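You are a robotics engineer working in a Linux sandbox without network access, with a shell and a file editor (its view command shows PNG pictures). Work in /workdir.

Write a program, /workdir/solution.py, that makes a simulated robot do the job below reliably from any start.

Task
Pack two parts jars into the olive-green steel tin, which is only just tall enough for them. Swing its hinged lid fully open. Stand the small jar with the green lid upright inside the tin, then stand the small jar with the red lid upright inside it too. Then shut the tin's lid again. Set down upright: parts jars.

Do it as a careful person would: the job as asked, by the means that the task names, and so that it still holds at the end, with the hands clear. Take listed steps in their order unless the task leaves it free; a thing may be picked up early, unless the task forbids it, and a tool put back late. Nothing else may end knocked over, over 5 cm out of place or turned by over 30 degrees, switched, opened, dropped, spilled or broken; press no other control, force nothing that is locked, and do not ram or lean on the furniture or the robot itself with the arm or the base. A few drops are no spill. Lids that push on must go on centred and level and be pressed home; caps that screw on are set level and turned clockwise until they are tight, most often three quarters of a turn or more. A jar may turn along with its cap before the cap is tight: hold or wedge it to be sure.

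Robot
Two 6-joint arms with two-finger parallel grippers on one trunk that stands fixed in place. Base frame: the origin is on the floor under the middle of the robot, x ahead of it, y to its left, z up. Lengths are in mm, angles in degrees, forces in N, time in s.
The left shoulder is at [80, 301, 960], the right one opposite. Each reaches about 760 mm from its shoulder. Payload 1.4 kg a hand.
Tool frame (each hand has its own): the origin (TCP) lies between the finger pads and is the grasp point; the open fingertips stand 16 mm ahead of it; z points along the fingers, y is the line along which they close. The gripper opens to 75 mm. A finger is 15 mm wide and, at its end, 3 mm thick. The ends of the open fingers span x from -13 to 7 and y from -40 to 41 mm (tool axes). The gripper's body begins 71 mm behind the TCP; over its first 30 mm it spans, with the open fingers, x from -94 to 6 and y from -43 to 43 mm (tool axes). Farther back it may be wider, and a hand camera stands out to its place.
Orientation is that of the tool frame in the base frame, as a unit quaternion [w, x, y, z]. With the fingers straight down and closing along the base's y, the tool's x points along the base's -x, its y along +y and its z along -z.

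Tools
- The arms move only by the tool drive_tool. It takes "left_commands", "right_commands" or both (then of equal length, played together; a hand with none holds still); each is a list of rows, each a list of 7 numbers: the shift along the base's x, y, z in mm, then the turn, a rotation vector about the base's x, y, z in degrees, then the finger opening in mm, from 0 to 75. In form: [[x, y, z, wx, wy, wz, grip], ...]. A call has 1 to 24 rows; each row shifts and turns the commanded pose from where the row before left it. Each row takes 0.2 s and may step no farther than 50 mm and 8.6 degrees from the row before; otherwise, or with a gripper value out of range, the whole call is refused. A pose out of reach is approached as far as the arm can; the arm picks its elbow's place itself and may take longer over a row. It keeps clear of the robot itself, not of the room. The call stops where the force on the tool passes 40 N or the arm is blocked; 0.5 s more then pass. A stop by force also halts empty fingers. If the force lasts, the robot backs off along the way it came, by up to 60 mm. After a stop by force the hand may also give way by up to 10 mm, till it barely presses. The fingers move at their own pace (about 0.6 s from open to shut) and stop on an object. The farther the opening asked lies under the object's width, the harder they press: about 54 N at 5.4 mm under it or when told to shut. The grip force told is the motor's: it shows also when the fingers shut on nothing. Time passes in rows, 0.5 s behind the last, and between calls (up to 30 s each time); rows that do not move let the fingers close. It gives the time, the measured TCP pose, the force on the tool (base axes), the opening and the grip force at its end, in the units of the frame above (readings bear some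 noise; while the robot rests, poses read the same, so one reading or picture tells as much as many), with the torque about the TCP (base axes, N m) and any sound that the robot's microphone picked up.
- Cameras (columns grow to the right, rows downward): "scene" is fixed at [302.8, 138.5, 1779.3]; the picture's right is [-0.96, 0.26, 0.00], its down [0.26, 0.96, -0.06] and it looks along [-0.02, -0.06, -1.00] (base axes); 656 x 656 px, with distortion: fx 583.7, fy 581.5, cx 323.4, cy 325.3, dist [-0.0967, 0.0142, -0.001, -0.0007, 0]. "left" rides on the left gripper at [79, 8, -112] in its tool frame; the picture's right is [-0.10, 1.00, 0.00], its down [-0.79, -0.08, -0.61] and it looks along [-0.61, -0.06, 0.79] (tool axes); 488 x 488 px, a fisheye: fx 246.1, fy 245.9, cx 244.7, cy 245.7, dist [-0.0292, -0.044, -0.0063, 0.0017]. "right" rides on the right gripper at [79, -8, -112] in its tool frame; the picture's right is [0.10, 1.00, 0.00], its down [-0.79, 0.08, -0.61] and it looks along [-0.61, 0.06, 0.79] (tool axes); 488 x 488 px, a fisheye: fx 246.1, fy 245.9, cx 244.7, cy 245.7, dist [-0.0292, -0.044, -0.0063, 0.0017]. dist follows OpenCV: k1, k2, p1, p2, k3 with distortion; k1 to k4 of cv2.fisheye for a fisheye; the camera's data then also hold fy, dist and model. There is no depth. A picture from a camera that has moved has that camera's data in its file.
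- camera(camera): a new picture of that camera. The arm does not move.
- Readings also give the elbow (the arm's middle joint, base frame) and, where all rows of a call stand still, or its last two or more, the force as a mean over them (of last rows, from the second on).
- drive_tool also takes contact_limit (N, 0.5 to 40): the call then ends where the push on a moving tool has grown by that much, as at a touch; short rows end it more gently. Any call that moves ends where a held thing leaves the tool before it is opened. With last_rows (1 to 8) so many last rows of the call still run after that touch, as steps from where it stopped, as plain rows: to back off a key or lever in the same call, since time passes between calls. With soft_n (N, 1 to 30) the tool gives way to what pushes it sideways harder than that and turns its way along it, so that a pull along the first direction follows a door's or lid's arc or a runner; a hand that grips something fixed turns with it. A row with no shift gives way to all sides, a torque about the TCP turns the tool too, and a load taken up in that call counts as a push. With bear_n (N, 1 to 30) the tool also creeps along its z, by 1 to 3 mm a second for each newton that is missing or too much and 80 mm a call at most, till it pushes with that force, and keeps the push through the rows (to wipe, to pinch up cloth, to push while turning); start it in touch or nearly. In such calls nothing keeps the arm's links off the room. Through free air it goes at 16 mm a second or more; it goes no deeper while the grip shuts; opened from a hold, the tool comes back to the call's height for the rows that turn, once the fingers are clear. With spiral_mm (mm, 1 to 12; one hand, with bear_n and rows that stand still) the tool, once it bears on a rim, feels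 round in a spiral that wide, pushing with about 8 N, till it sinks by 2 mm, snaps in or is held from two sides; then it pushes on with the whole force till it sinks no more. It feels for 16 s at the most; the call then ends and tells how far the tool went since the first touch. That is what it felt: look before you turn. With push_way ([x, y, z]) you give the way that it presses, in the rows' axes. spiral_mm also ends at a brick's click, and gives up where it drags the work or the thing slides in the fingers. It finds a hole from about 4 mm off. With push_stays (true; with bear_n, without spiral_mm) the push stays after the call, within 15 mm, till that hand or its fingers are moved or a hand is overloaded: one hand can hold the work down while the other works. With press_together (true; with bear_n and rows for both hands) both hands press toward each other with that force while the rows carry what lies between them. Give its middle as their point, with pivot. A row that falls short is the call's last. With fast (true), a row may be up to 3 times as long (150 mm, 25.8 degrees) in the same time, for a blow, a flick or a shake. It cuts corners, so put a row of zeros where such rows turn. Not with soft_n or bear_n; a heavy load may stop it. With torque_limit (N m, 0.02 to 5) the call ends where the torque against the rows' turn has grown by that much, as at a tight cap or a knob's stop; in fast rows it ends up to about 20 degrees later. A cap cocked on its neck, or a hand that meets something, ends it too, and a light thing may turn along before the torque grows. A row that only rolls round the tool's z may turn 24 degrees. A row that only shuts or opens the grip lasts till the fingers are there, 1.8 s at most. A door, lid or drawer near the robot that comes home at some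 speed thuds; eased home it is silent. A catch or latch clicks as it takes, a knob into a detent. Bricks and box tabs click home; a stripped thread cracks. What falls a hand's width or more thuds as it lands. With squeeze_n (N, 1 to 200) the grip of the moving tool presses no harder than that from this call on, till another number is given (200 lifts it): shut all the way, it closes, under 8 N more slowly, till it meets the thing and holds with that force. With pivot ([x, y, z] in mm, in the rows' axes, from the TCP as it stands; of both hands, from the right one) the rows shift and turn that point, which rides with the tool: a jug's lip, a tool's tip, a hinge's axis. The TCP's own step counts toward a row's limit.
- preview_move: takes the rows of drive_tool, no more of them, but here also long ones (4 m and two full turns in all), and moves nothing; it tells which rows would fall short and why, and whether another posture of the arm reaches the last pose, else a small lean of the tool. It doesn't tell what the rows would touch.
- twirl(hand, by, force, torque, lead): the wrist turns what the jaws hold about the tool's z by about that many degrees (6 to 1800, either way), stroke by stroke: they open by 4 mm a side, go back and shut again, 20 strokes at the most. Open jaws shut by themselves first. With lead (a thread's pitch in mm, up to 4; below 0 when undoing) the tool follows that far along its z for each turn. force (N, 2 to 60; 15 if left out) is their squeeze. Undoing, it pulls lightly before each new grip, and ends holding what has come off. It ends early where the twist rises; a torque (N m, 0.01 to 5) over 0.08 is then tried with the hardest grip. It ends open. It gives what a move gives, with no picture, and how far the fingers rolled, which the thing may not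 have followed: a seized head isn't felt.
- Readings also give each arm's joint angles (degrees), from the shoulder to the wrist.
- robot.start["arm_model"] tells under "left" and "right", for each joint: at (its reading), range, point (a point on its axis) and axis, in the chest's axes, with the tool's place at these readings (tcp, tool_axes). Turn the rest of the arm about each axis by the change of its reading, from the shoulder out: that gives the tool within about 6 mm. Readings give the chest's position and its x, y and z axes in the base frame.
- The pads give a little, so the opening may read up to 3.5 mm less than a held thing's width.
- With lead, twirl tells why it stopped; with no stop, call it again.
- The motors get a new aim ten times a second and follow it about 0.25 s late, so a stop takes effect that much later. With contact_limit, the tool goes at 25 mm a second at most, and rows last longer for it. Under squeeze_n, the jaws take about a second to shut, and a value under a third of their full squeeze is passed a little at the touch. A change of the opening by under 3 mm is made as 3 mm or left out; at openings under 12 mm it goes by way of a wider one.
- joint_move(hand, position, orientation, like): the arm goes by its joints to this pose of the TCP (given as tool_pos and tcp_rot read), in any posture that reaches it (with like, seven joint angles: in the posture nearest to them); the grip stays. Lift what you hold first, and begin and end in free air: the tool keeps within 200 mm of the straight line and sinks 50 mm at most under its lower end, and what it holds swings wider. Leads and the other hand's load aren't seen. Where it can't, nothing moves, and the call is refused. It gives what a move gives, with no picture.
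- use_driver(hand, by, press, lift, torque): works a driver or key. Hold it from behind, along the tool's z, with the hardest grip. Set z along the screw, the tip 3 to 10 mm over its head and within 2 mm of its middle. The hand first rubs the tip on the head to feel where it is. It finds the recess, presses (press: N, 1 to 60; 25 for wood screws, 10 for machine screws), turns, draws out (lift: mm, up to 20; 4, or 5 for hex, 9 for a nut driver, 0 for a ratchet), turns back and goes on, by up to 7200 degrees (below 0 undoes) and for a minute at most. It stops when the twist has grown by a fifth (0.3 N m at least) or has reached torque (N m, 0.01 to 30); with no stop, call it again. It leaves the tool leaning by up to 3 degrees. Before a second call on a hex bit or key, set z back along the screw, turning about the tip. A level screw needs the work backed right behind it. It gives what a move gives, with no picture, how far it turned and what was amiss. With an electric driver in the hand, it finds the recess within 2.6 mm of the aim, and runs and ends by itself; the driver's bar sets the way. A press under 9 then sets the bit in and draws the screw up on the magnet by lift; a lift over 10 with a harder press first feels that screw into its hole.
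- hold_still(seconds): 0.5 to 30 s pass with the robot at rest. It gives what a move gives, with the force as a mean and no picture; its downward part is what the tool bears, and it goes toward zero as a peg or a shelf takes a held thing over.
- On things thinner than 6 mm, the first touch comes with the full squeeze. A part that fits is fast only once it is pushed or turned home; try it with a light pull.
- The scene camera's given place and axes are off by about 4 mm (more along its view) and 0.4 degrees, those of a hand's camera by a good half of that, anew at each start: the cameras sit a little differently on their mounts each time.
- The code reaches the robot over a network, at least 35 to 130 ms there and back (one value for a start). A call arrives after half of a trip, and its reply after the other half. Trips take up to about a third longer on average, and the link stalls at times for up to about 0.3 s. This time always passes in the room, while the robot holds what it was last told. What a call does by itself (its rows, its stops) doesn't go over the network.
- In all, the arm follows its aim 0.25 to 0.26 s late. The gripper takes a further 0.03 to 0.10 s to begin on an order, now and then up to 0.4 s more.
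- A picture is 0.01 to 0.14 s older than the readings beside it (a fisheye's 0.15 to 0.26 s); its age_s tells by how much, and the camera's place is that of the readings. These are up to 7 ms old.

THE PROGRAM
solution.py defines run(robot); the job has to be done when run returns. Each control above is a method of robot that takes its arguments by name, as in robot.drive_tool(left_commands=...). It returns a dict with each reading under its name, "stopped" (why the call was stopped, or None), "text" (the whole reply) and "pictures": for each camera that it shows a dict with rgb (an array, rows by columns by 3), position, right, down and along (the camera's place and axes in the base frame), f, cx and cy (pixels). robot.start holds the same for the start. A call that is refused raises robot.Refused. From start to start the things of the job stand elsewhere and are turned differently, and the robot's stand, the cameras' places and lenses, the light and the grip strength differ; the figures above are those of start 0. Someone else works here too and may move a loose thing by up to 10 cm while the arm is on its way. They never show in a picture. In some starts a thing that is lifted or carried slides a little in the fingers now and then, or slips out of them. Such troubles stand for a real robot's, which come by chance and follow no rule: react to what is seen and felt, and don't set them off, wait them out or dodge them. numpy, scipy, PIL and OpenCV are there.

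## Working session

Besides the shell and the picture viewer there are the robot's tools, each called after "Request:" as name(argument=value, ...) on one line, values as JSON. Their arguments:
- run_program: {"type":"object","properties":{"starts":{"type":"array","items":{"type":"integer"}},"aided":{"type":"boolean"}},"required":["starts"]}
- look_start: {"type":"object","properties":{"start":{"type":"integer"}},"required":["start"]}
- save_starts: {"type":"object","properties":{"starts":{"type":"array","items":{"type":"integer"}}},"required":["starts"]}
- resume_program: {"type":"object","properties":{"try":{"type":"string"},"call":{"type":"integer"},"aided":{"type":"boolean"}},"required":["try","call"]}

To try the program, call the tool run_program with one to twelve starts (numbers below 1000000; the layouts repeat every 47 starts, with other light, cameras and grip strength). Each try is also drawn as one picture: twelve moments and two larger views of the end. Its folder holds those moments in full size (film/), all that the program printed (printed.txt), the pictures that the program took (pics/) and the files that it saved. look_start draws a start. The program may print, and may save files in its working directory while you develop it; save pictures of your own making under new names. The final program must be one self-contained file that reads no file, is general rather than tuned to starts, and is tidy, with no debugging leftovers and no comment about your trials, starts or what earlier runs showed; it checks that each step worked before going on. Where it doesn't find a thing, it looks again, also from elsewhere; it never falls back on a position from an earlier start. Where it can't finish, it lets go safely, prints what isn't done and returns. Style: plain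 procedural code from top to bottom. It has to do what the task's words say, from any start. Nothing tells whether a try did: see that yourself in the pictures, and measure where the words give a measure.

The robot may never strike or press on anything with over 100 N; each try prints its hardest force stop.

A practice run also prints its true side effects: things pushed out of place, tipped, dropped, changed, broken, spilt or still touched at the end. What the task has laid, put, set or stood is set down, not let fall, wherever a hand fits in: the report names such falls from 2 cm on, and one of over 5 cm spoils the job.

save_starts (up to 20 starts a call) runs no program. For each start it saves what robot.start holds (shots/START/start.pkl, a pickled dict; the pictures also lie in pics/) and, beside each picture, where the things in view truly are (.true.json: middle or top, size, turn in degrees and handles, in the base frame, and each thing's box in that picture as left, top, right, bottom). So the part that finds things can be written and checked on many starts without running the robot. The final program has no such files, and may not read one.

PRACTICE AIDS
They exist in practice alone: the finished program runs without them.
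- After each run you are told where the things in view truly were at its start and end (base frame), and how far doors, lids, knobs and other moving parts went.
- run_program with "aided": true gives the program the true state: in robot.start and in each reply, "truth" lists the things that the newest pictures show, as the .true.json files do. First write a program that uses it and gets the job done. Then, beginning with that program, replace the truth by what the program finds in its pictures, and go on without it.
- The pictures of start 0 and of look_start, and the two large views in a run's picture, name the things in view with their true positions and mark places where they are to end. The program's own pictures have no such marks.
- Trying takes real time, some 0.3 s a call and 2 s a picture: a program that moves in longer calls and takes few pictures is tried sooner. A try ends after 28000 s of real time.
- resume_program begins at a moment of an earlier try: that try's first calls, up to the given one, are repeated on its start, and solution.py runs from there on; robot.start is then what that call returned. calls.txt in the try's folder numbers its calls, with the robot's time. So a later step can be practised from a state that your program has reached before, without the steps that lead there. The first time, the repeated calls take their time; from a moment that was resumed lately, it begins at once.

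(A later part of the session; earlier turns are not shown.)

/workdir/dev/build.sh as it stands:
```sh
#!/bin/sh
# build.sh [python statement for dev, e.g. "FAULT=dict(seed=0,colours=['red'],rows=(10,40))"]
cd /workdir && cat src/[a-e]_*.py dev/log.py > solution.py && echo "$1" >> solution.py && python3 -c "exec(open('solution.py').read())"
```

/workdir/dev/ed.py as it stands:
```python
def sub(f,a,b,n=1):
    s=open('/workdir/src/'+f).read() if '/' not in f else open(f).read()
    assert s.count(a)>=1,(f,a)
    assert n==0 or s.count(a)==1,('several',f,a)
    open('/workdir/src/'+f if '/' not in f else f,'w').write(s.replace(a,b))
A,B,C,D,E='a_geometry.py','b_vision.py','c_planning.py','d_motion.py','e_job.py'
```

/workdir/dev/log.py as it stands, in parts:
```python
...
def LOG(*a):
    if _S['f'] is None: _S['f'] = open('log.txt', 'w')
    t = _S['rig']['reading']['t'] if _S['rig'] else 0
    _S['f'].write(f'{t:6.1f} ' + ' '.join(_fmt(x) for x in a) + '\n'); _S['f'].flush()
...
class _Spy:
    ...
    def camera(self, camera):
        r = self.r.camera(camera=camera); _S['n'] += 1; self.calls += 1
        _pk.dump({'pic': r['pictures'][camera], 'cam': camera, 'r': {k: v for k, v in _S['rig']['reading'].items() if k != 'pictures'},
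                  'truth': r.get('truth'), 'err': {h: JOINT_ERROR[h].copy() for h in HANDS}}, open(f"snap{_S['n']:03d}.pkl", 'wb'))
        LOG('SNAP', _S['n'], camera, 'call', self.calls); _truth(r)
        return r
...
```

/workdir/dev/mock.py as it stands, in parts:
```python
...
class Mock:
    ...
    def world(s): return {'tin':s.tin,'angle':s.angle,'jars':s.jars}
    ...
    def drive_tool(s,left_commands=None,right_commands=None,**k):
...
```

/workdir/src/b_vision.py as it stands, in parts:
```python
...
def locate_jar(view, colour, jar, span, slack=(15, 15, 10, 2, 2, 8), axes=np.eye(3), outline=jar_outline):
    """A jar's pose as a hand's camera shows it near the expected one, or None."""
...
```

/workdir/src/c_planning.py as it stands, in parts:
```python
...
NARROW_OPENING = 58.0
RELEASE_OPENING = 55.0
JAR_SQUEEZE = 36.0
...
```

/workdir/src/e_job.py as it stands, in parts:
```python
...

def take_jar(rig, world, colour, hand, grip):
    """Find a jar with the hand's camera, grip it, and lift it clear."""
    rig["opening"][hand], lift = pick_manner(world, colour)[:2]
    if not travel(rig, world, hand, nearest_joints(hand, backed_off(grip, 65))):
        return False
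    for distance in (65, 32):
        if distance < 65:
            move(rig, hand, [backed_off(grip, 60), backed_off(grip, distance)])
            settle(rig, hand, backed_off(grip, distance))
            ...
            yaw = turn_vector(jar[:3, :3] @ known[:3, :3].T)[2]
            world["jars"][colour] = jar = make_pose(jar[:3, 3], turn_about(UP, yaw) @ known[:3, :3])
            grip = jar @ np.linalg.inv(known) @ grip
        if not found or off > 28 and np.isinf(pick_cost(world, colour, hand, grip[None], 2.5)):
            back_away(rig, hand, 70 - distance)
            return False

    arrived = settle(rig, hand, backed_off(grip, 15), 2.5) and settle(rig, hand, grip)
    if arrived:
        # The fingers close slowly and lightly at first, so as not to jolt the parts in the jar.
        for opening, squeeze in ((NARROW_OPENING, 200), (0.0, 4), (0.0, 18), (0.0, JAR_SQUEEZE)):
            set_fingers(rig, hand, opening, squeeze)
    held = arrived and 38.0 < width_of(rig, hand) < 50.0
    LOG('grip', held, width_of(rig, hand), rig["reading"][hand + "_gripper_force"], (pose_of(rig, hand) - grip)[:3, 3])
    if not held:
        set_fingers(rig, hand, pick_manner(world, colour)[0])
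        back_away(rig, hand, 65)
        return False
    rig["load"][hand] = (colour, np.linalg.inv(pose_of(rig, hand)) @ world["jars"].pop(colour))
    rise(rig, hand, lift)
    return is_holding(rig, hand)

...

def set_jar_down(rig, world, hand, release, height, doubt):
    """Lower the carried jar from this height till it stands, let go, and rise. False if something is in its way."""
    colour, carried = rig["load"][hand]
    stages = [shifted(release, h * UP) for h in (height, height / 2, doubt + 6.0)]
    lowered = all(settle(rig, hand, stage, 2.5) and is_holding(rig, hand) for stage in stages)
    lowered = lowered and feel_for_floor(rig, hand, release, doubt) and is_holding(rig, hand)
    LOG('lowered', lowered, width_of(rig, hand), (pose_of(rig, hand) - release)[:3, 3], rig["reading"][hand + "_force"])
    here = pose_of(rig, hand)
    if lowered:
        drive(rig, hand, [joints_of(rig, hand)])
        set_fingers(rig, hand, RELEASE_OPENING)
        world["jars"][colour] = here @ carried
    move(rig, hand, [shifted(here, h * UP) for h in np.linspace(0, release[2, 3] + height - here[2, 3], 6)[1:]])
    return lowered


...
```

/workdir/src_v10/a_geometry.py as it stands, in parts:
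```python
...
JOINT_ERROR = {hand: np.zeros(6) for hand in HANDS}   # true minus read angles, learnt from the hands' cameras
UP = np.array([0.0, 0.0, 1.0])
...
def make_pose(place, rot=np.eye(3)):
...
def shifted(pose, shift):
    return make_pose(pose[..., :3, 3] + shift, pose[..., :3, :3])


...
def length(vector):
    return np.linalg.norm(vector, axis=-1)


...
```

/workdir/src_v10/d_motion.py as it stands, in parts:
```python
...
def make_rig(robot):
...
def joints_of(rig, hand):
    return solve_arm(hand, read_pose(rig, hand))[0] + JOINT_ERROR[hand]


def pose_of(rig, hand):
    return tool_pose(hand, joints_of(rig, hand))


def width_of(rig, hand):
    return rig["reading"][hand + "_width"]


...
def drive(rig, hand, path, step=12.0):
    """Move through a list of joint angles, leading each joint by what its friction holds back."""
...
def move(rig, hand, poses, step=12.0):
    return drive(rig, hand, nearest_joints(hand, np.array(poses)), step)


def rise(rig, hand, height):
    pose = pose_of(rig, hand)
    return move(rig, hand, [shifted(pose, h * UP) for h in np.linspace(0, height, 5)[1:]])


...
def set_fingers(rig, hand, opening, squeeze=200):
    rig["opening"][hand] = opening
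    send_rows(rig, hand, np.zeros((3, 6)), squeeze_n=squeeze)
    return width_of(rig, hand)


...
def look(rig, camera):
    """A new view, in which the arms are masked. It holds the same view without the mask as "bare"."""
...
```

View /workdir/pics/a.png

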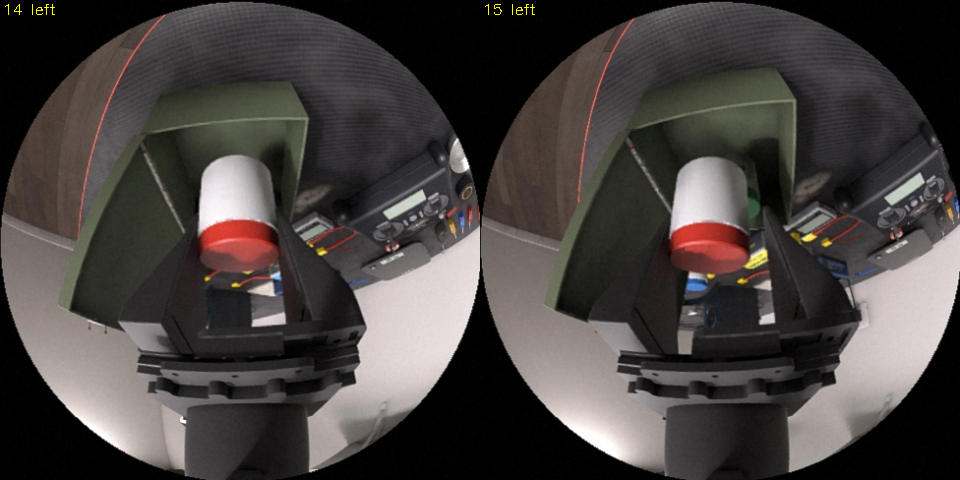

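```bash
cd /workdir && cat > solution.py <<'E'
import numpy as np, cv2
def show(robot, tag):
    r = robot.camera(camera='left'); t = r.get('truth'); t = t.get('things', t) if isinstance(t, dict) else t
    cv2.imwrite(f'x_{tag}.png', np.asarray(r['pictures']['left']['rgb'])[..., ::-1])
    print(tag, [(x['name'][:7], x['centre'], x.get('tilt'), x.get('yaw')) for x in t if ('M3' in x['name'] or 'red jar' in x['name']) and 'centre' in x])
def go(robot, rows, **k):
    r = robot.drive_tool(left_commands=rows, **k); print('   ', r['left_tool_pos'], r['left_tcp_rot'], r['left_width'], r['left_gripper_force'], r['left_force'], r['stopped'])
def run(robot):
    r = robot.start; print(r['left_tool_pos'], r['left_width'])
    show(robot, 'a')
    go(robot, [[0,0,0,0,0,0,55]]*3, squeeze_n=200); show(robot, 'b')
    go(robot, [[0,0,4,0,0,0,55]]*4); show(robot, 'c')
    go(robot, [[0,0,0,0,0,0,64]]*3); show(robot, 'd')
    go(robot, [[0,0,4,0,0,0,64]]*4); show(robot, 'e')
E
```

```text
(no output)
```

Request:
resume_program(try="042_start763167", call=85, aided=true)

```text
start 763167: the program ran to its end; ended at 146 s after 9 calls; force stops 0; side effects: screw jar2/cap is still touched; picture: runs/043_start763167/film.png
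truly, at the start (base frame, mm): battery tin lid middle [516.0, -31.0, 814.0], turned to -0.0 degrees (shut 0.0, open 100.0); M5 parts jar middle [692.0, -100.0, 777.0], turned -45.0 degrees; M3 parts jar middle [451.0, 140.0, 777.0], turned -45.0 degrees; red jar lid middle [451.0, 140.0, 802.0], turned -45.0 degrees; steel battery tin middle [515.0, -37.0, 781.0], turned 177.0 degrees; circuit board middle [421.0, 322.0, 756.0], turned -53.0 degrees; parts dish middle [483.0, 274.0, 762.0], turned -45.0 degrees; radio throttle stick middle [571.0, 227.0, 811.0], turned to -25.0 degrees (shut -25.0, open 25.0); circuit board middle [368.0, 375.0, 756.0], turned -39.0 degrees; radio yaw gimbal middle [580.0, 235.0, 788.0], turned to 0.0 degrees (shut -25.0, open 25.0); radio power button middle [609.0, 200.0, 792.0], slid to -0.0 (shut 0.0, open 2.0); radio controller middle [614.0, 204.0, 774.0], turned -45.0 degrees; radio pitch stick middle [645.0, 170.0, 814.0], turned to -0.0 degrees (shut -25.0, open 25.0); radio roll gimbal middle [645.0, 170.0, 788.0], turned to 0.0 degrees (shut -25.0, open 25.0); insulating tape middle [573.0, 361.0, 759.0], turned -45.0 degrees; solder wire tube middle [455.0, 466.0, 757.0], turned 25.0 degrees
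truly, at the end (base frame, mm): battery tin lid middle [511.0, -107.0, 875.0], turned to 100.0 degrees (shut 0.0, open 100.0); M5 parts jar middle [554.0, -39.0, 779.0], turned -109.0 degrees; M3 parts jar middle [481.0, -46.0, 798.0], turned 54.0 degrees; red jar lid middle [482.0, -47.0, 824.0], turned 54.0 degrees; steel battery tin middle [515.0, -39.0, 781.0], turned 176.0 degrees; green jar lid middle [554.0, -39.0, 804.0], turned -109.0 degrees; battery checker middle [682.0, 46.0, 766.0], turned 45.0 degrees; yellow battery middle [739.0, -39.0, 768.0], turned -45.0 degrees; radio pitch stick middle [645.0, 170.0, 814.0], turned to -0.0 degrees (shut -25.0, open 25.0); radio roll gimbal middle [645.0, 170.0, 788.0], turned to 0.0 degrees (shut -25.0, open 25.0); radio controller middle [614.0, 204.0, 774.0], turned -45.0 degrees; radio power button middle [609.0, 200.0, 792.0], slid to -0.0 (shut 0.0, open 2.0); radio throttle stick middle [571.0, 227.0, 811.0], turned to -25.0 degrees (shut -25.0, open 25.0); charge lead plug middle [741.0, 54.0, 754.0], turned -135.0 degrees; charge lead middle [720.0, 110.0, 753.0]; radio yaw gimbal middle [580.0, 235.0, 788.0], turned to 0.0 degrees (shut -25.0, open 25.0)
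truly, parts that move: battery tin lid turns from 0 (shut) to 100 (open) degrees: -0 at the start, -0 to 100 on the way, 100 at the end; radio throttle stick turns from -25 (shut) to 25 (open) degrees: -25 at the start, -25 to -25 on the way, -25 at the end; radio yaw gimbal turns from -25 (shut) to 25 (open) degrees: 0 at the start, 0 to 0 on the way, 0 at the end; radio power button slides from 0 (shut) to 2 (open) mm: -0 at the start, -0 to -0 on the way, -0 at the end; radio pitch stick turns from -25 (shut) to 25 (open) degrees: -0 at the start, -0 to -0 on the way, -0 at the end; radio roll gimbal turns from -25 (shut) to 25 (open) degrees: 0 at the start, 0 to 0 on the way, 0 at the end; soldering station switch turns from -20 (shut) to 20 (open) degrees: -20 at the start, -20 to -20 on the way, -20 at the end; soldering temperature dial turns from -125 (shut) to 125 (open) degrees: -125 at the start, -125 to -125 on the way, -125 at the end
[481.8, -40.0, 800.2] 43.8
a [('M3 part', [486.0, -40.0, 780.0], 1, 54.0), ('red jar', [486.0, -40.0, 805.0], 1, 54.0)]
    [481.4, -40.2, 800.1] [0.218, 0.09, 0.972, -0.023] 54.8 0.0 [-0.4, -0.6, 0.4] None
b [('M3 part', [485.0, -45.0, 781.0], 1, 54.0), ('red jar', [485.0, -45.0, 806.0], 1, 54.0)]
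    [479.5, -37.6, 803.8] [0.21, 0.091, 0.973, -0.019] 54.8 0.1 [1.2, -1.1, -2.0] None
c [('M3 part', [482.0, -42.0, 783.0], 2, 54.0), ('red jar', [482.0, -43.0, 809.0], 2, 54.0)]
    [480.4, -38.9, 807.7] [0.212, 0.091, 0.973, -0.02] 63.8 0.0 [2.2, -2.2, -2.3] None
d [('M3 part', [483.0, -47.0, 788.0], 2, 54.0), ('red jar', [483.0, -48.0, 813.0], 2, 54.0)]
    [479.3, -37.7, 818.4] [0.209, 0.092, 0.973, -0.018] 63.8 0.1 [0.0, 0.1, -1.5] None
e [('M3 part', [481.0, -46.0, 798.0], 2, 54.0), ('red jar', [482.0, -47.0, 824.0], 2, 54.0)]
```

```bash
cd /workdir && cat > /tmp/head.py <<'E'
import numpy as np, cv2
def show(robot, tag):
    r = robot.camera(camera='left'); t = r.get('truth'); t = t.get('things', t) if isinstance(t, dict) else t
    cv2.imwrite(f'x_{tag}.png', np.asarray(r['pictures']['left']['rgb'])[..., ::-1])
    j=[(x['centre'], x.get('tilt'), x.get('yaw')) for x in t if ('red jar' in x['name']) and 'centre' in x]
    print(tag, j); return j and j[0][0][2] > 808
def go(robot, rows, **k):
    r = robot.drive_tool(left_commands=rows, **k); print('   ', r['left_tool_pos'], r['left_width'], r['left_force'], r['stopped'])
def up(robot, tag, w=55):
    go(robot, [[0,0,5,0,0,0,w]]*4+[[0,0,0,0,0,0,w]]); stuck = show(robot, tag)
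    if stuck: go(robot, [[0,0,-5,0,0,0,w]]*4+[[0,0,0,0,0,0,w]])
    return stuck
E
cat /tmp/head.py > solution.py; cat >> solution.py <<'E'
def run(robot):
    go(robot, [[0,0,0,0,0,0,55]]*3, squeeze_n=200)
    if not up(robot, 'plain'): return
    go(robot, [[0,0,-2,0,0,0,55]]*4+[[0,0,0,0,0,0,55]]); show(robot, 'pressed'); go(robot, [[0,0,2,0,0,0,55]]*4)
    if not up(robot, 'down8'): return
    go(robot, [[0,0,-4,0,0,0,55]]*4+[[0,0,0,0,0,0,55]]); show(robot, 'pressed'); go(robot, [[0,0,4,0,0,0,55]]*4)
    if not up(robot, 'down16'): return
    go(robot, [[0,0,0,0,0,0,0]]*3, squeeze_n=4); go(robot, [[0,0,0,0,0,0,55]]*3, squeeze_n=200)
    if not up(robot, 'regrip'): return
E
```

```text
(no output)
```

Request:
resume_program(try="042_start763167", call=85, aided=true)

```text
start 763167: the program ran to its end; ended at 156 s after 15 calls; force stops 0; side effects: none; picture: runs/044_start763167/film.png
truly, at the start (base frame, mm): battery tin lid middle [516.0, -31.0, 814.0], turned to -0.0 degrees (shut 0.0, open 100.0); M5 parts jar middle [692.0, -100.0, 777.0], turned -45.0 degrees; M3 parts jar middle [451.0, 140.0, 777.0], turned -45.0 degrees; red jar lid middle [451.0, 140.0, 802.0], turned -45.0 degrees; steel battery tin middle [515.0, -37.0, 781.0], turned 177.0 degrees; circuit board middle [421.0, 322.0, 756.0], turned -53.0 degrees; parts dish middle [483.0, 274.0, 762.0], turned -45.0 degrees; radio throttle stick middle [571.0, 227.0, 811.0], turned to -25.0 degrees (shut -25.0, open 25.0); circuit board middle [368.0, 375.0, 756.0], turned -39.0 degrees; radio yaw gimbal middle [580.0, 235.0, 788.0], turned to 0.0 degrees (shut -25.0, open 25.0); radio power button middle [609.0, 200.0, 792.0], slid to -0.0 (shut 0.0, open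 2.0); radio controller middle [614.0, 204.0, 774.0], turned -45.0 degrees; radio pitch stick middle [645.0, 170.0, 814.0], turned to -0.0 degrees (shut -25.0, open 25.0); radio roll gimbal middle [645.0, 170.0, 788.0], turned to 0.0 degrees (shut -25.0, open 25.0); insulating tape middle [573.0, 361.0, 759.0], turned -45.0 degrees; solder wire tube middle [455.0, 466.0, 757.0], turned 25.0 degrees
truly, at the end (base frame, mm): battery tin lid middle [511.0, -107.0, 875.0], turned to 100.0 degrees (shut 0.0, open 100.0); M5 parts jar middle [554.0, -39.0, 779.0], turned -109.0 degrees; steel battery tin top [515.0, -39.0, 752.0], turned 176.0 degrees; M3 parts jar middle [488.0, -43.0, 779.0], turned 50.0 degrees; red jar lid middle [488.0, -43.0, 804.0], turned 50.0 degrees; steel battery tin middle [515.0, -39.0, 781.0], turned 176.0 degrees; green jar lid middle [554.0, -39.0, 804.0], turned -109.0 degrees; battery checker middle [682.0, 46.0, 766.0], turned 45.0 degrees; yellow battery middle [739.0, -39.0, 768.0], turned -45.0 degrees; radio pitch stick middle [645.0, 170.0, 814.0], turned to -0.0 degrees (shut -25.0, open 25.0); radio roll gimbal middle [645.0, 170.0, 788.0], turned to 0.0 degrees (shut -25.0, open 25.0); radio controller middle [614.0, 204.0, 774.0], turned -45.0 degrees; radio power button middle [609.0, 200.0, 792.0], slid to -0.0 (shut 0.0, open 2.0); radio throttle stick middle [571.0, 227.0, 811.0], turned to -25.0 degrees (shut -25.0, open 25.0); charge lead plug middle [741.0, 54.0, 754.0], turned -135.0 degrees; charge lead middle [720.0, 110.0, 753.0]
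truly, parts that move: battery tin lid turns from 0 (shut) to 100 (open) degrees: -0 at the start, -0 to 100 on the way, 100 at the end; radio throttle stick turns from -25 (shut) to 25 (open) degrees: -25 at the start, -25 to -25 on the way, -25 at the end; radio yaw gimbal turns from -25 (shut) to 25 (open) degrees: 0 at the start, 0 to 0 on the way, 0 at the end; radio power button slides from 0 (shut) to 2 (open) mm: -0 at the start, -0 to -0 on the way, -0 at the end; radio pitch stick turns from -25 (shut) to 25 (open) degrees: -0 at the start, -0 to -0 on the way, -0 at the end; radio roll gimbal turns from -25 (shut) to 25 (open) degrees: 0 at the start, 0 to 0 on the way, 0 at the end
    [481.4, -40.2, 800.1] 54.8 [0.7, 0.0, 0.2] None
    [478.3, -36.9, 806.8] 54.8 [-0.3, 0.7, -1.5] None
plain [([482.0, -42.0, 812.0], 3, 54.0)]
    [482.1, -41.1, 803.8] 54.8 [-1.3, 0.4, 0.8] None
    [483.6, -41.8, 799.1] 54.8 [-0.6, -1.3, 1.5] None
pressed [([487.0, -47.0, 805.0], 1, 54.0)]
    [482.6, -40.6, 798.8] 54.8 [-3.0, 2.9, -1.6] None
    [479.6, -38.2, 807.4] 54.8 [-0.5, 0.1, -1.0] None
down8 [([483.0, -43.0, 813.0], 3, 54.0)]
    [482.9, -40.4, 802.5] 54.8 [2.4, -2.8, 0.1] None
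    [487.4, -44.8, 797.9] 54.8 [0.3, -0.9, 2.5] None
pressed [([491.0, -49.0, 806.0], 3, 54.0)]
    [483.6, -41.2, 797.5] 54.8 [0.4, -1.3, -0.3] None
    [479.9, -37.9, 807.2] 54.8 [-0.5, 0.2, -1.7] None
down16 [([488.0, -43.0, 804.0], 0, 50.0)]
```

```bash
cd /workdir && python3 - <<'E'
exec(open('/workdir/dev/ed.py').read())
sub(E,'''def set_jar_down(rig, world, hand, release, height, doubt):''','''def clings(rig, hand, colour, carried):
    """Whether the hand's camera shows a jar that has been let go still at the fingers."""
    view, held = look(rig, hand)["bare"], pose_of(rig, hand) @ carried
    jar = locate_jar(view, colour, shifted(held, -8.0 * UP), 8, (10, 10, 10, 4, 4, 0), outline=cap_outline)
    LOG('clings', jar is not None and (jar - held)[:3, 3])
    return jar is not None and length((jar - held)[:3, 3]) < 14.0 and (jar - held)[2, 3] > -7.0


def let_go(rig, hand):
    """Open and rise a little. A jar that clings to a finger is wiped off on the floor, or else gripped again."""
    colour, carried = rig["load"][hand]
    here = pose_of(rig, hand)
    drive(rig, hand, [joints_of(rig, hand)])
    set_fingers(rig, hand, RELEASE_OPENING)
    for depth in (6.0, 10.0, 14.0, 0.0):
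        rise(rig, hand, here[2, 3] + 18.0 - pose_of(rig, hand)[2, 3])
        if not clings(rig, hand, colour, carried):
            return True
        move(rig, hand, [here, shifted(here, -depth * UP)], 5.0)
    return not grip_jar(rig, hand)


def set_jar_down(rig, world, hand, release, height, doubt):''')
sub(E,'''    here = pose_of(rig, hand)
    if lowered:
        drive(rig, hand, [joints_of(rig, hand)])
        set_fingers(rig, hand, RELEASE_OPENING)
        world["jars"][colour] = here @ carried
    move(rig, hand, [shifted(here, h * UP) for h in np.linspace(0, release[2, 3] + height - here[2, 3], 6)[1:]])
    return lowered
''','''    here = pose_of(rig, hand)
    stands = lowered and let_go(rig, hand)
    if stands:
        world["jars"][colour] = here @ carried
    heights = np.linspace(pose_of(rig, hand)[2, 3], release[2, 3] + height, 6)[1:]
    move(rig, hand, [shifted(here, (z - here[2, 3]) * UP) for z in heights])
    return stands
''')
sub(E,'''    if arrived:
        # The fingers close slowly and lightly at first, so as not to jolt the parts in the jar.
        for opening, squeeze in ((NARROW_OPENING, 200), (0.0, 4), (0.0, 18), (0.0, JAR_SQUEEZE)):
            set_fingers(rig, hand, opening, squeeze)
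    held = arrived and 38.0 < width_of(rig, hand) < 50.0
''','''    held = arrived and grip_jar(rig, hand)
''')
sub(E,'''def take_jar(rig, world, colour, hand, grip):''','''def grip_jar(rig, hand):
    """Close the fingers, slowly and lightly at first so as not to jolt the parts in the jar. True if it is held."""
    for opening, squeeze in ((NARROW_OPENING, 200), (0.0, 4), (0.0, 18), (0.0, JAR_SQUEEZE)):
        set_fingers(rig, hand, opening, squeeze)
    return 38.0 < width_of(rig, hand) < 50.0


def take_jar(rig, world, colour, hand, grip):''')
E
cat > /tmp/t.py <<'E'
def run(robot):
    rig = make_rig(_Spy(robot)); JOINT_ERROR['left'] = np.array([0.1, 0.4, 0.2, 0., 0.3, -1.7])
    rig['opening']['left'] = 0.0; tool = pose_of(rig, 'left')
    jar = locate_jar(look(rig, 'left')['bare'], 'red', make_pose([tool[0, 3] + 3, tool[1, 3], tool[2, 3] + 9]), 8, outline=cap_outline)
    rig['load']['left'] = ('red', np.linalg.inv(tool) @ jar)
    print(let_go(rig, 'left')); rise(rig, 'left', 60); look(rig, 'left')
E
dev/build.sh; cat /tmp/t.py >> solution.py
```

```text
(no output)
```

Request:
resume_program(try="042_start763167", call=85, aided=true)

```text
start 763167: the program ran to its end; ended at 158 s after 18 calls; force stops 0; side effects: none; picture: runs/045_start763167/film.png
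truly, at the start (base frame, mm): battery tin lid middle [516.0, -31.0, 814.0], turned to -0.0 degrees (shut 0.0, open 100.0); M5 parts jar middle [692.0, -100.0, 777.0], turned -45.0 degrees; M3 parts jar middle [451.0, 140.0, 777.0], turned -45.0 degrees; red jar lid middle [451.0, 140.0, 802.0], turned -45.0 degrees; steel battery tin middle [515.0, -37.0, 781.0], turned 177.0 degrees; circuit board middle [421.0, 322.0, 756.0], turned -53.0 degrees; parts dish middle [483.0, 274.0, 762.0], turned -45.0 degrees; radio throttle stick middle [571.0, 227.0, 811.0], turned to -25.0 degrees (shut -25.0, open 25.0); circuit board middle [368.0, 375.0, 756.0], turned -39.0 degrees; radio yaw gimbal middle [580.0, 235.0, 788.0], turned to 0.0 degrees (shut -25.0, open 25.0); radio power button middle [609.0, 200.0, 792.0], slid to -0.0 (shut 0.0, open 2.0); radio controller middle [614.0, 204.0, 774.0], turned -45.0 degrees; radio pitch stick middle [645.0, 170.0, 814.0], turned to -0.0 degrees (shut -25.0, open 25.0); radio roll gimbal middle [645.0, 170.0, 788.0], turned to 0.0 degrees (shut -25.0, open 25.0); insulating tape middle [573.0, 361.0, 759.0], turned -45.0 degrees; solder wire tube middle [455.0, 466.0, 757.0], turned 25.0 degrees
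truly, at the end (base frame, mm): battery tin lid middle [511.0, -107.0, 875.0], turned to 100.0 degrees (shut 0.0, open 100.0); M5 parts jar middle [554.0, -39.0, 779.0], turned -109.0 degrees; steel battery tin top [515.0, -39.0, 752.0], turned 176.0 degrees; M3 parts jar middle [486.0, -44.0, 779.0], turned 56.0 degrees; red jar lid middle [486.0, -44.0, 804.0], turned 56.0 degrees; green jar lid middle [554.0, -39.0, 804.0], turned -109.0 degrees; steel battery tin middle [515.0, -39.0, 781.0], turned 176.0 degrees; battery checker middle [682.0, 46.0, 766.0], turned 45.0 degrees; radio pitch stick middle [645.0, 170.0, 814.0], turned to -0.0 degrees (shut -25.0, open 25.0); yellow battery middle [739.0, -39.0, 768.0], turned -45.0 degrees; radio roll gimbal middle [645.0, 170.0, 788.0], turned to 0.0 degrees (shut -25.0, open 25.0); radio power button middle [609.0, 200.0, 792.0], slid to -0.0 (shut 0.0, open 2.0); radio controller middle [614.0, 204.0, 774.0], turned -45.0 degrees; radio throttle stick middle [571.0, 227.0, 811.0], turned to -25.0 degrees (shut -25.0, open 25.0); charge lead plug middle [741.0, 54.0, 754.0], turned -135.0 degrees; radio yaw gimbal middle [580.0, 235.0, 788.0], turned to 0.0 degrees (shut -25.0, open 25.0)
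truly, parts that move: battery tin lid turns from 0 (shut) to 100 (open) degrees: -0 at the start, -0 to 100 on the way, 100 at the end; radio throttle stick turns from -25 (shut) to 25 (open) degrees: -25 at the start, -25 to -25 on the way, -25 at the end; radio yaw gimbal turns from -25 (shut) to 25 (open) degrees: 0 at the start, 0 to 0 on the way, 0 at the end; radio power button slides from 0 (shut) to 2 (open) mm: -0 at the start, -0 to -0 on the way, -0 at the end; radio pitch stick turns from -25 (shut) to 25 (open) degrees: -0 at the start, -0 to -0 on the way, -0 at the end; radio roll gimbal turns from -25 (shut) to 25 (open) degrees: 0 at the start, 0 to 0 on the way, 0 at the end
True
```

```bash
cd /workdir && cut -c1-200 runs/045_start763167/log.txt
```

```text
 140.8 SNAP 1 left call 2
 140.8 TRUTH lid=100.0 red=[486.0, -40.0, 805.0] yaw 54.0 tilt 1 steel=[515.0, -39.0, 781.0] yaw 176.0 green=[554.0, -39.0, 804.0] yaw -109.0
 140.8 locate_jar red 0.97 1.00 [ 1.7 -4. 4.6] [-0.1 -0.7 -0. ]
 145.6 SNAP 2 left call 7
 145.6 TRUTH lid=100.0 red=[484.0, -44.0, 818.0] yaw 54.0 tilt 2 steel=[515.0, -39.0, 781.0] yaw 176.0 green=[554.0, -39.0, 804.0] yaw -109.0
 145.6 locate_jar red 1.00 1.00 [ 1.4 -6.1 7.3] [1.3 1.2 0.1]
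 145.6 clings [ 1.4 -6.1 -0.7]
 150.1 SNAP 3 left call 11
 150.1 TRUTH lid=100.0 red=[486.0, -46.0, 819.0] yaw 54.0 tilt 2 steel=[515.0, -39.0, 781.0] yaw 176.0 green=[554.0, -39.0, 804.0] yaw -109.0
 150.1 locate_jar red 1.00 1.00 [ 1.1 -6.2 7.4] [2.1 1.2 0.2]
 150.1 clings [ 1.1 -6.2 -0.6]
 154.9 SNAP 4 left call 15
 154.9 TRUTH lid=100.0 red=[486.0, -44.0, 804.0] yaw 56.0 steel=[515.0, -39.0, 781.0] yaw 176.0 green=[554.0, -39.0, 804.0] yaw -109.0
 154.9 locate_jar red 1.00 1.00 [-1.8 -3.6 -5.7] [ 1. 0.9 -0. ]
 154.9 clings [ -1.8 -3.6 -13.7]
 158.2 SNAP 5 left call 18
 158.2 TRUTH lid=100.0 red=[486.0, -44.0, 804.0] yaw 56.0 green=[554.0, -39.0, 804.0] yaw -109.0 steel=[515.0, -39.0, 781.0] yaw 176.0
```

```bash
cd /workdir && python3 - <<'E'
exec(open('/workdir/dev/ed.py').read())
s=open(E).read()
a=s.index('def clings(');b=s.index('def set_jar_down(')
s=s[:a]+'''def clings(rig, hand, colour, carried, left_at):
    """Whether the hand's camera shows that a jar has come up with the open fingers from where it was left."""
    view, held = look(rig, hand)["bare"], pose_of(rig, hand) @ carried
    halfway = shifted(held, (left_at - held)[:3, 3] / 2)
    jar = locate_jar(view, colour, halfway, 8, (10, 10, 10, 4, 4, 0), outline=cap_outline)
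    LOG('clings', jar is not None and (jar - held)[:3, 3], (left_at - held)[:3, 3])
    return jar is not None and length((jar - held)[:3, 3]) < 14.0 and jar[2, 3] > max(halfway[2, 3], left_at[2, 3] + 7)


def let_go(rig, hand):
    """Open and rise a little. A jar that clings to a finger is wiped off on the floor, or else gripped again."""
    colour, carried = rig["load"][hand]
    here = pose_of(rig, hand)
    drive(rig, hand, [joints_of(rig, hand)])
    set_fingers(rig, hand, RELEASE_OPENING)
    for depth in (9.0, 12.0, 16.0, 0.0):
        rise(rig, hand, here[2, 3] + 21.0 - pose_of(rig, hand)[2, 3])
        if not clings(rig, hand, colour, carried, here @ carried):
            return True
        move(rig, hand, [here, shifted(here, -depth * UP)], 5.0)
    return not grip_jar(rig, hand)


'''+s[b:]
open(E,'w').write(s)
E
dev/build.sh; grep -n "locate_jar" dev/mock.py | cut -c1-260; sed -n '/^def locate_jar/,/^def /p' dev/mock.py | cut -c1-260; (timeout 400 python3 dev/mock.py 8 14 none > /tmp/a.txt 2>&1 &  timeout 400 python3 dev/mock.py 52 55 drop > /tmp/b.txt 2>&1; wait); cut -c1-200 /tmp/a.txt /tmp/b.txt
```

```text
120:def locate_jar(view,c,jar,span,*a,**k):
123:    LOG('locate_jar',ok)
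def locate_jar(view,c,jar,span,*a,**k):
    H=M.hold[view['cam']]; j=M.true(view['cam'])@H[1] if H and H[0]==c else M.jars.get(c); j=None if j is None else view['C']@j
    ok=j is not None and np.abs((j-jar)[:3,3]).max()<span+8 and j[:3,2]@jar[:3,2]>.93
    LOG('locate_jar',ok)
    if not ok: return None
    ax=np.cross(jar[:3,2],j[:3,2]); return noisy(make_pose(j[:3,3],turn(np.degrees(ax))@jar[:3,:3]),.5,0)
for seed in (eval(sys.argv[1]) if sys.argv[2]=='-' else range(int(sys.argv[1]),int(sys.argv[2]))):
    for h in HANDS: JOINT_ERROR[h]=np.zeros(6); FAILED_POSES[h]=[]
    try: M=Mock(seed,sys.argv[3])
    except IndexError: continue
    if 'green' not in M.jars or 'red' not in M.jars: continue
    out=io.StringIO(); t0=time.process_time()
    try:
        with cl.redirect_stdout(out): run(M)
    except Exception: out.write('CRASH '+traceback.format_exc()[-600:])
    w=M.world(); good=all(c in M.jars and stands_in_tin(w,M.jars[c]) for c in('green','red')) and M.angle<2 and np.linalg.norm((M.tin-M.home)[:2,3])<45 and turn_between(M.tin,M.home)<28
    print(seed,seed%40,'ok ' if good else 'BAD',f't{M.t:.0f} cpu{time.process_time()-t0:.0f} p{M.pinches} g{M.grips}','; '.join(M.events),'' if [c for c,_ in M.order]==['green','red'] else M.order,'' if out.getvalue().startswith('Done') and good else out.getva
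8 8 ok  t179 cpu10 p2 g2 HIT -6 @36  
9 9 ok  t168 cpu10 p2 g2   
10 10 ok  t154 cpu11 p2 g2   
11 11 ok  t180 cpu12 p3 g2   
12 12 ok  t156 cpu7 p2 g2   
13 13 ok  t164 cpu9 p2 g2   
52 12 ok  t192 cpu8 p2 g3 drop red h43 in up @107  
53 13 ok  t181 cpu10 p2 g3 drop red h-0 out up @97; HIT -24 @98  
54 14 BAD t70 cpu69 p1 g1 drop green h81 out lying @63 [] Not done, as no hand can take the green jar into the tin: the green jar does not stand in the tin, the red jar does not stand in the tin, the Traceback (most recent call last):
  File "<stdin>", line 2, in <module>
FileNotFoundError: [Errno 2] No such file or directory: 'e_job.py'
```

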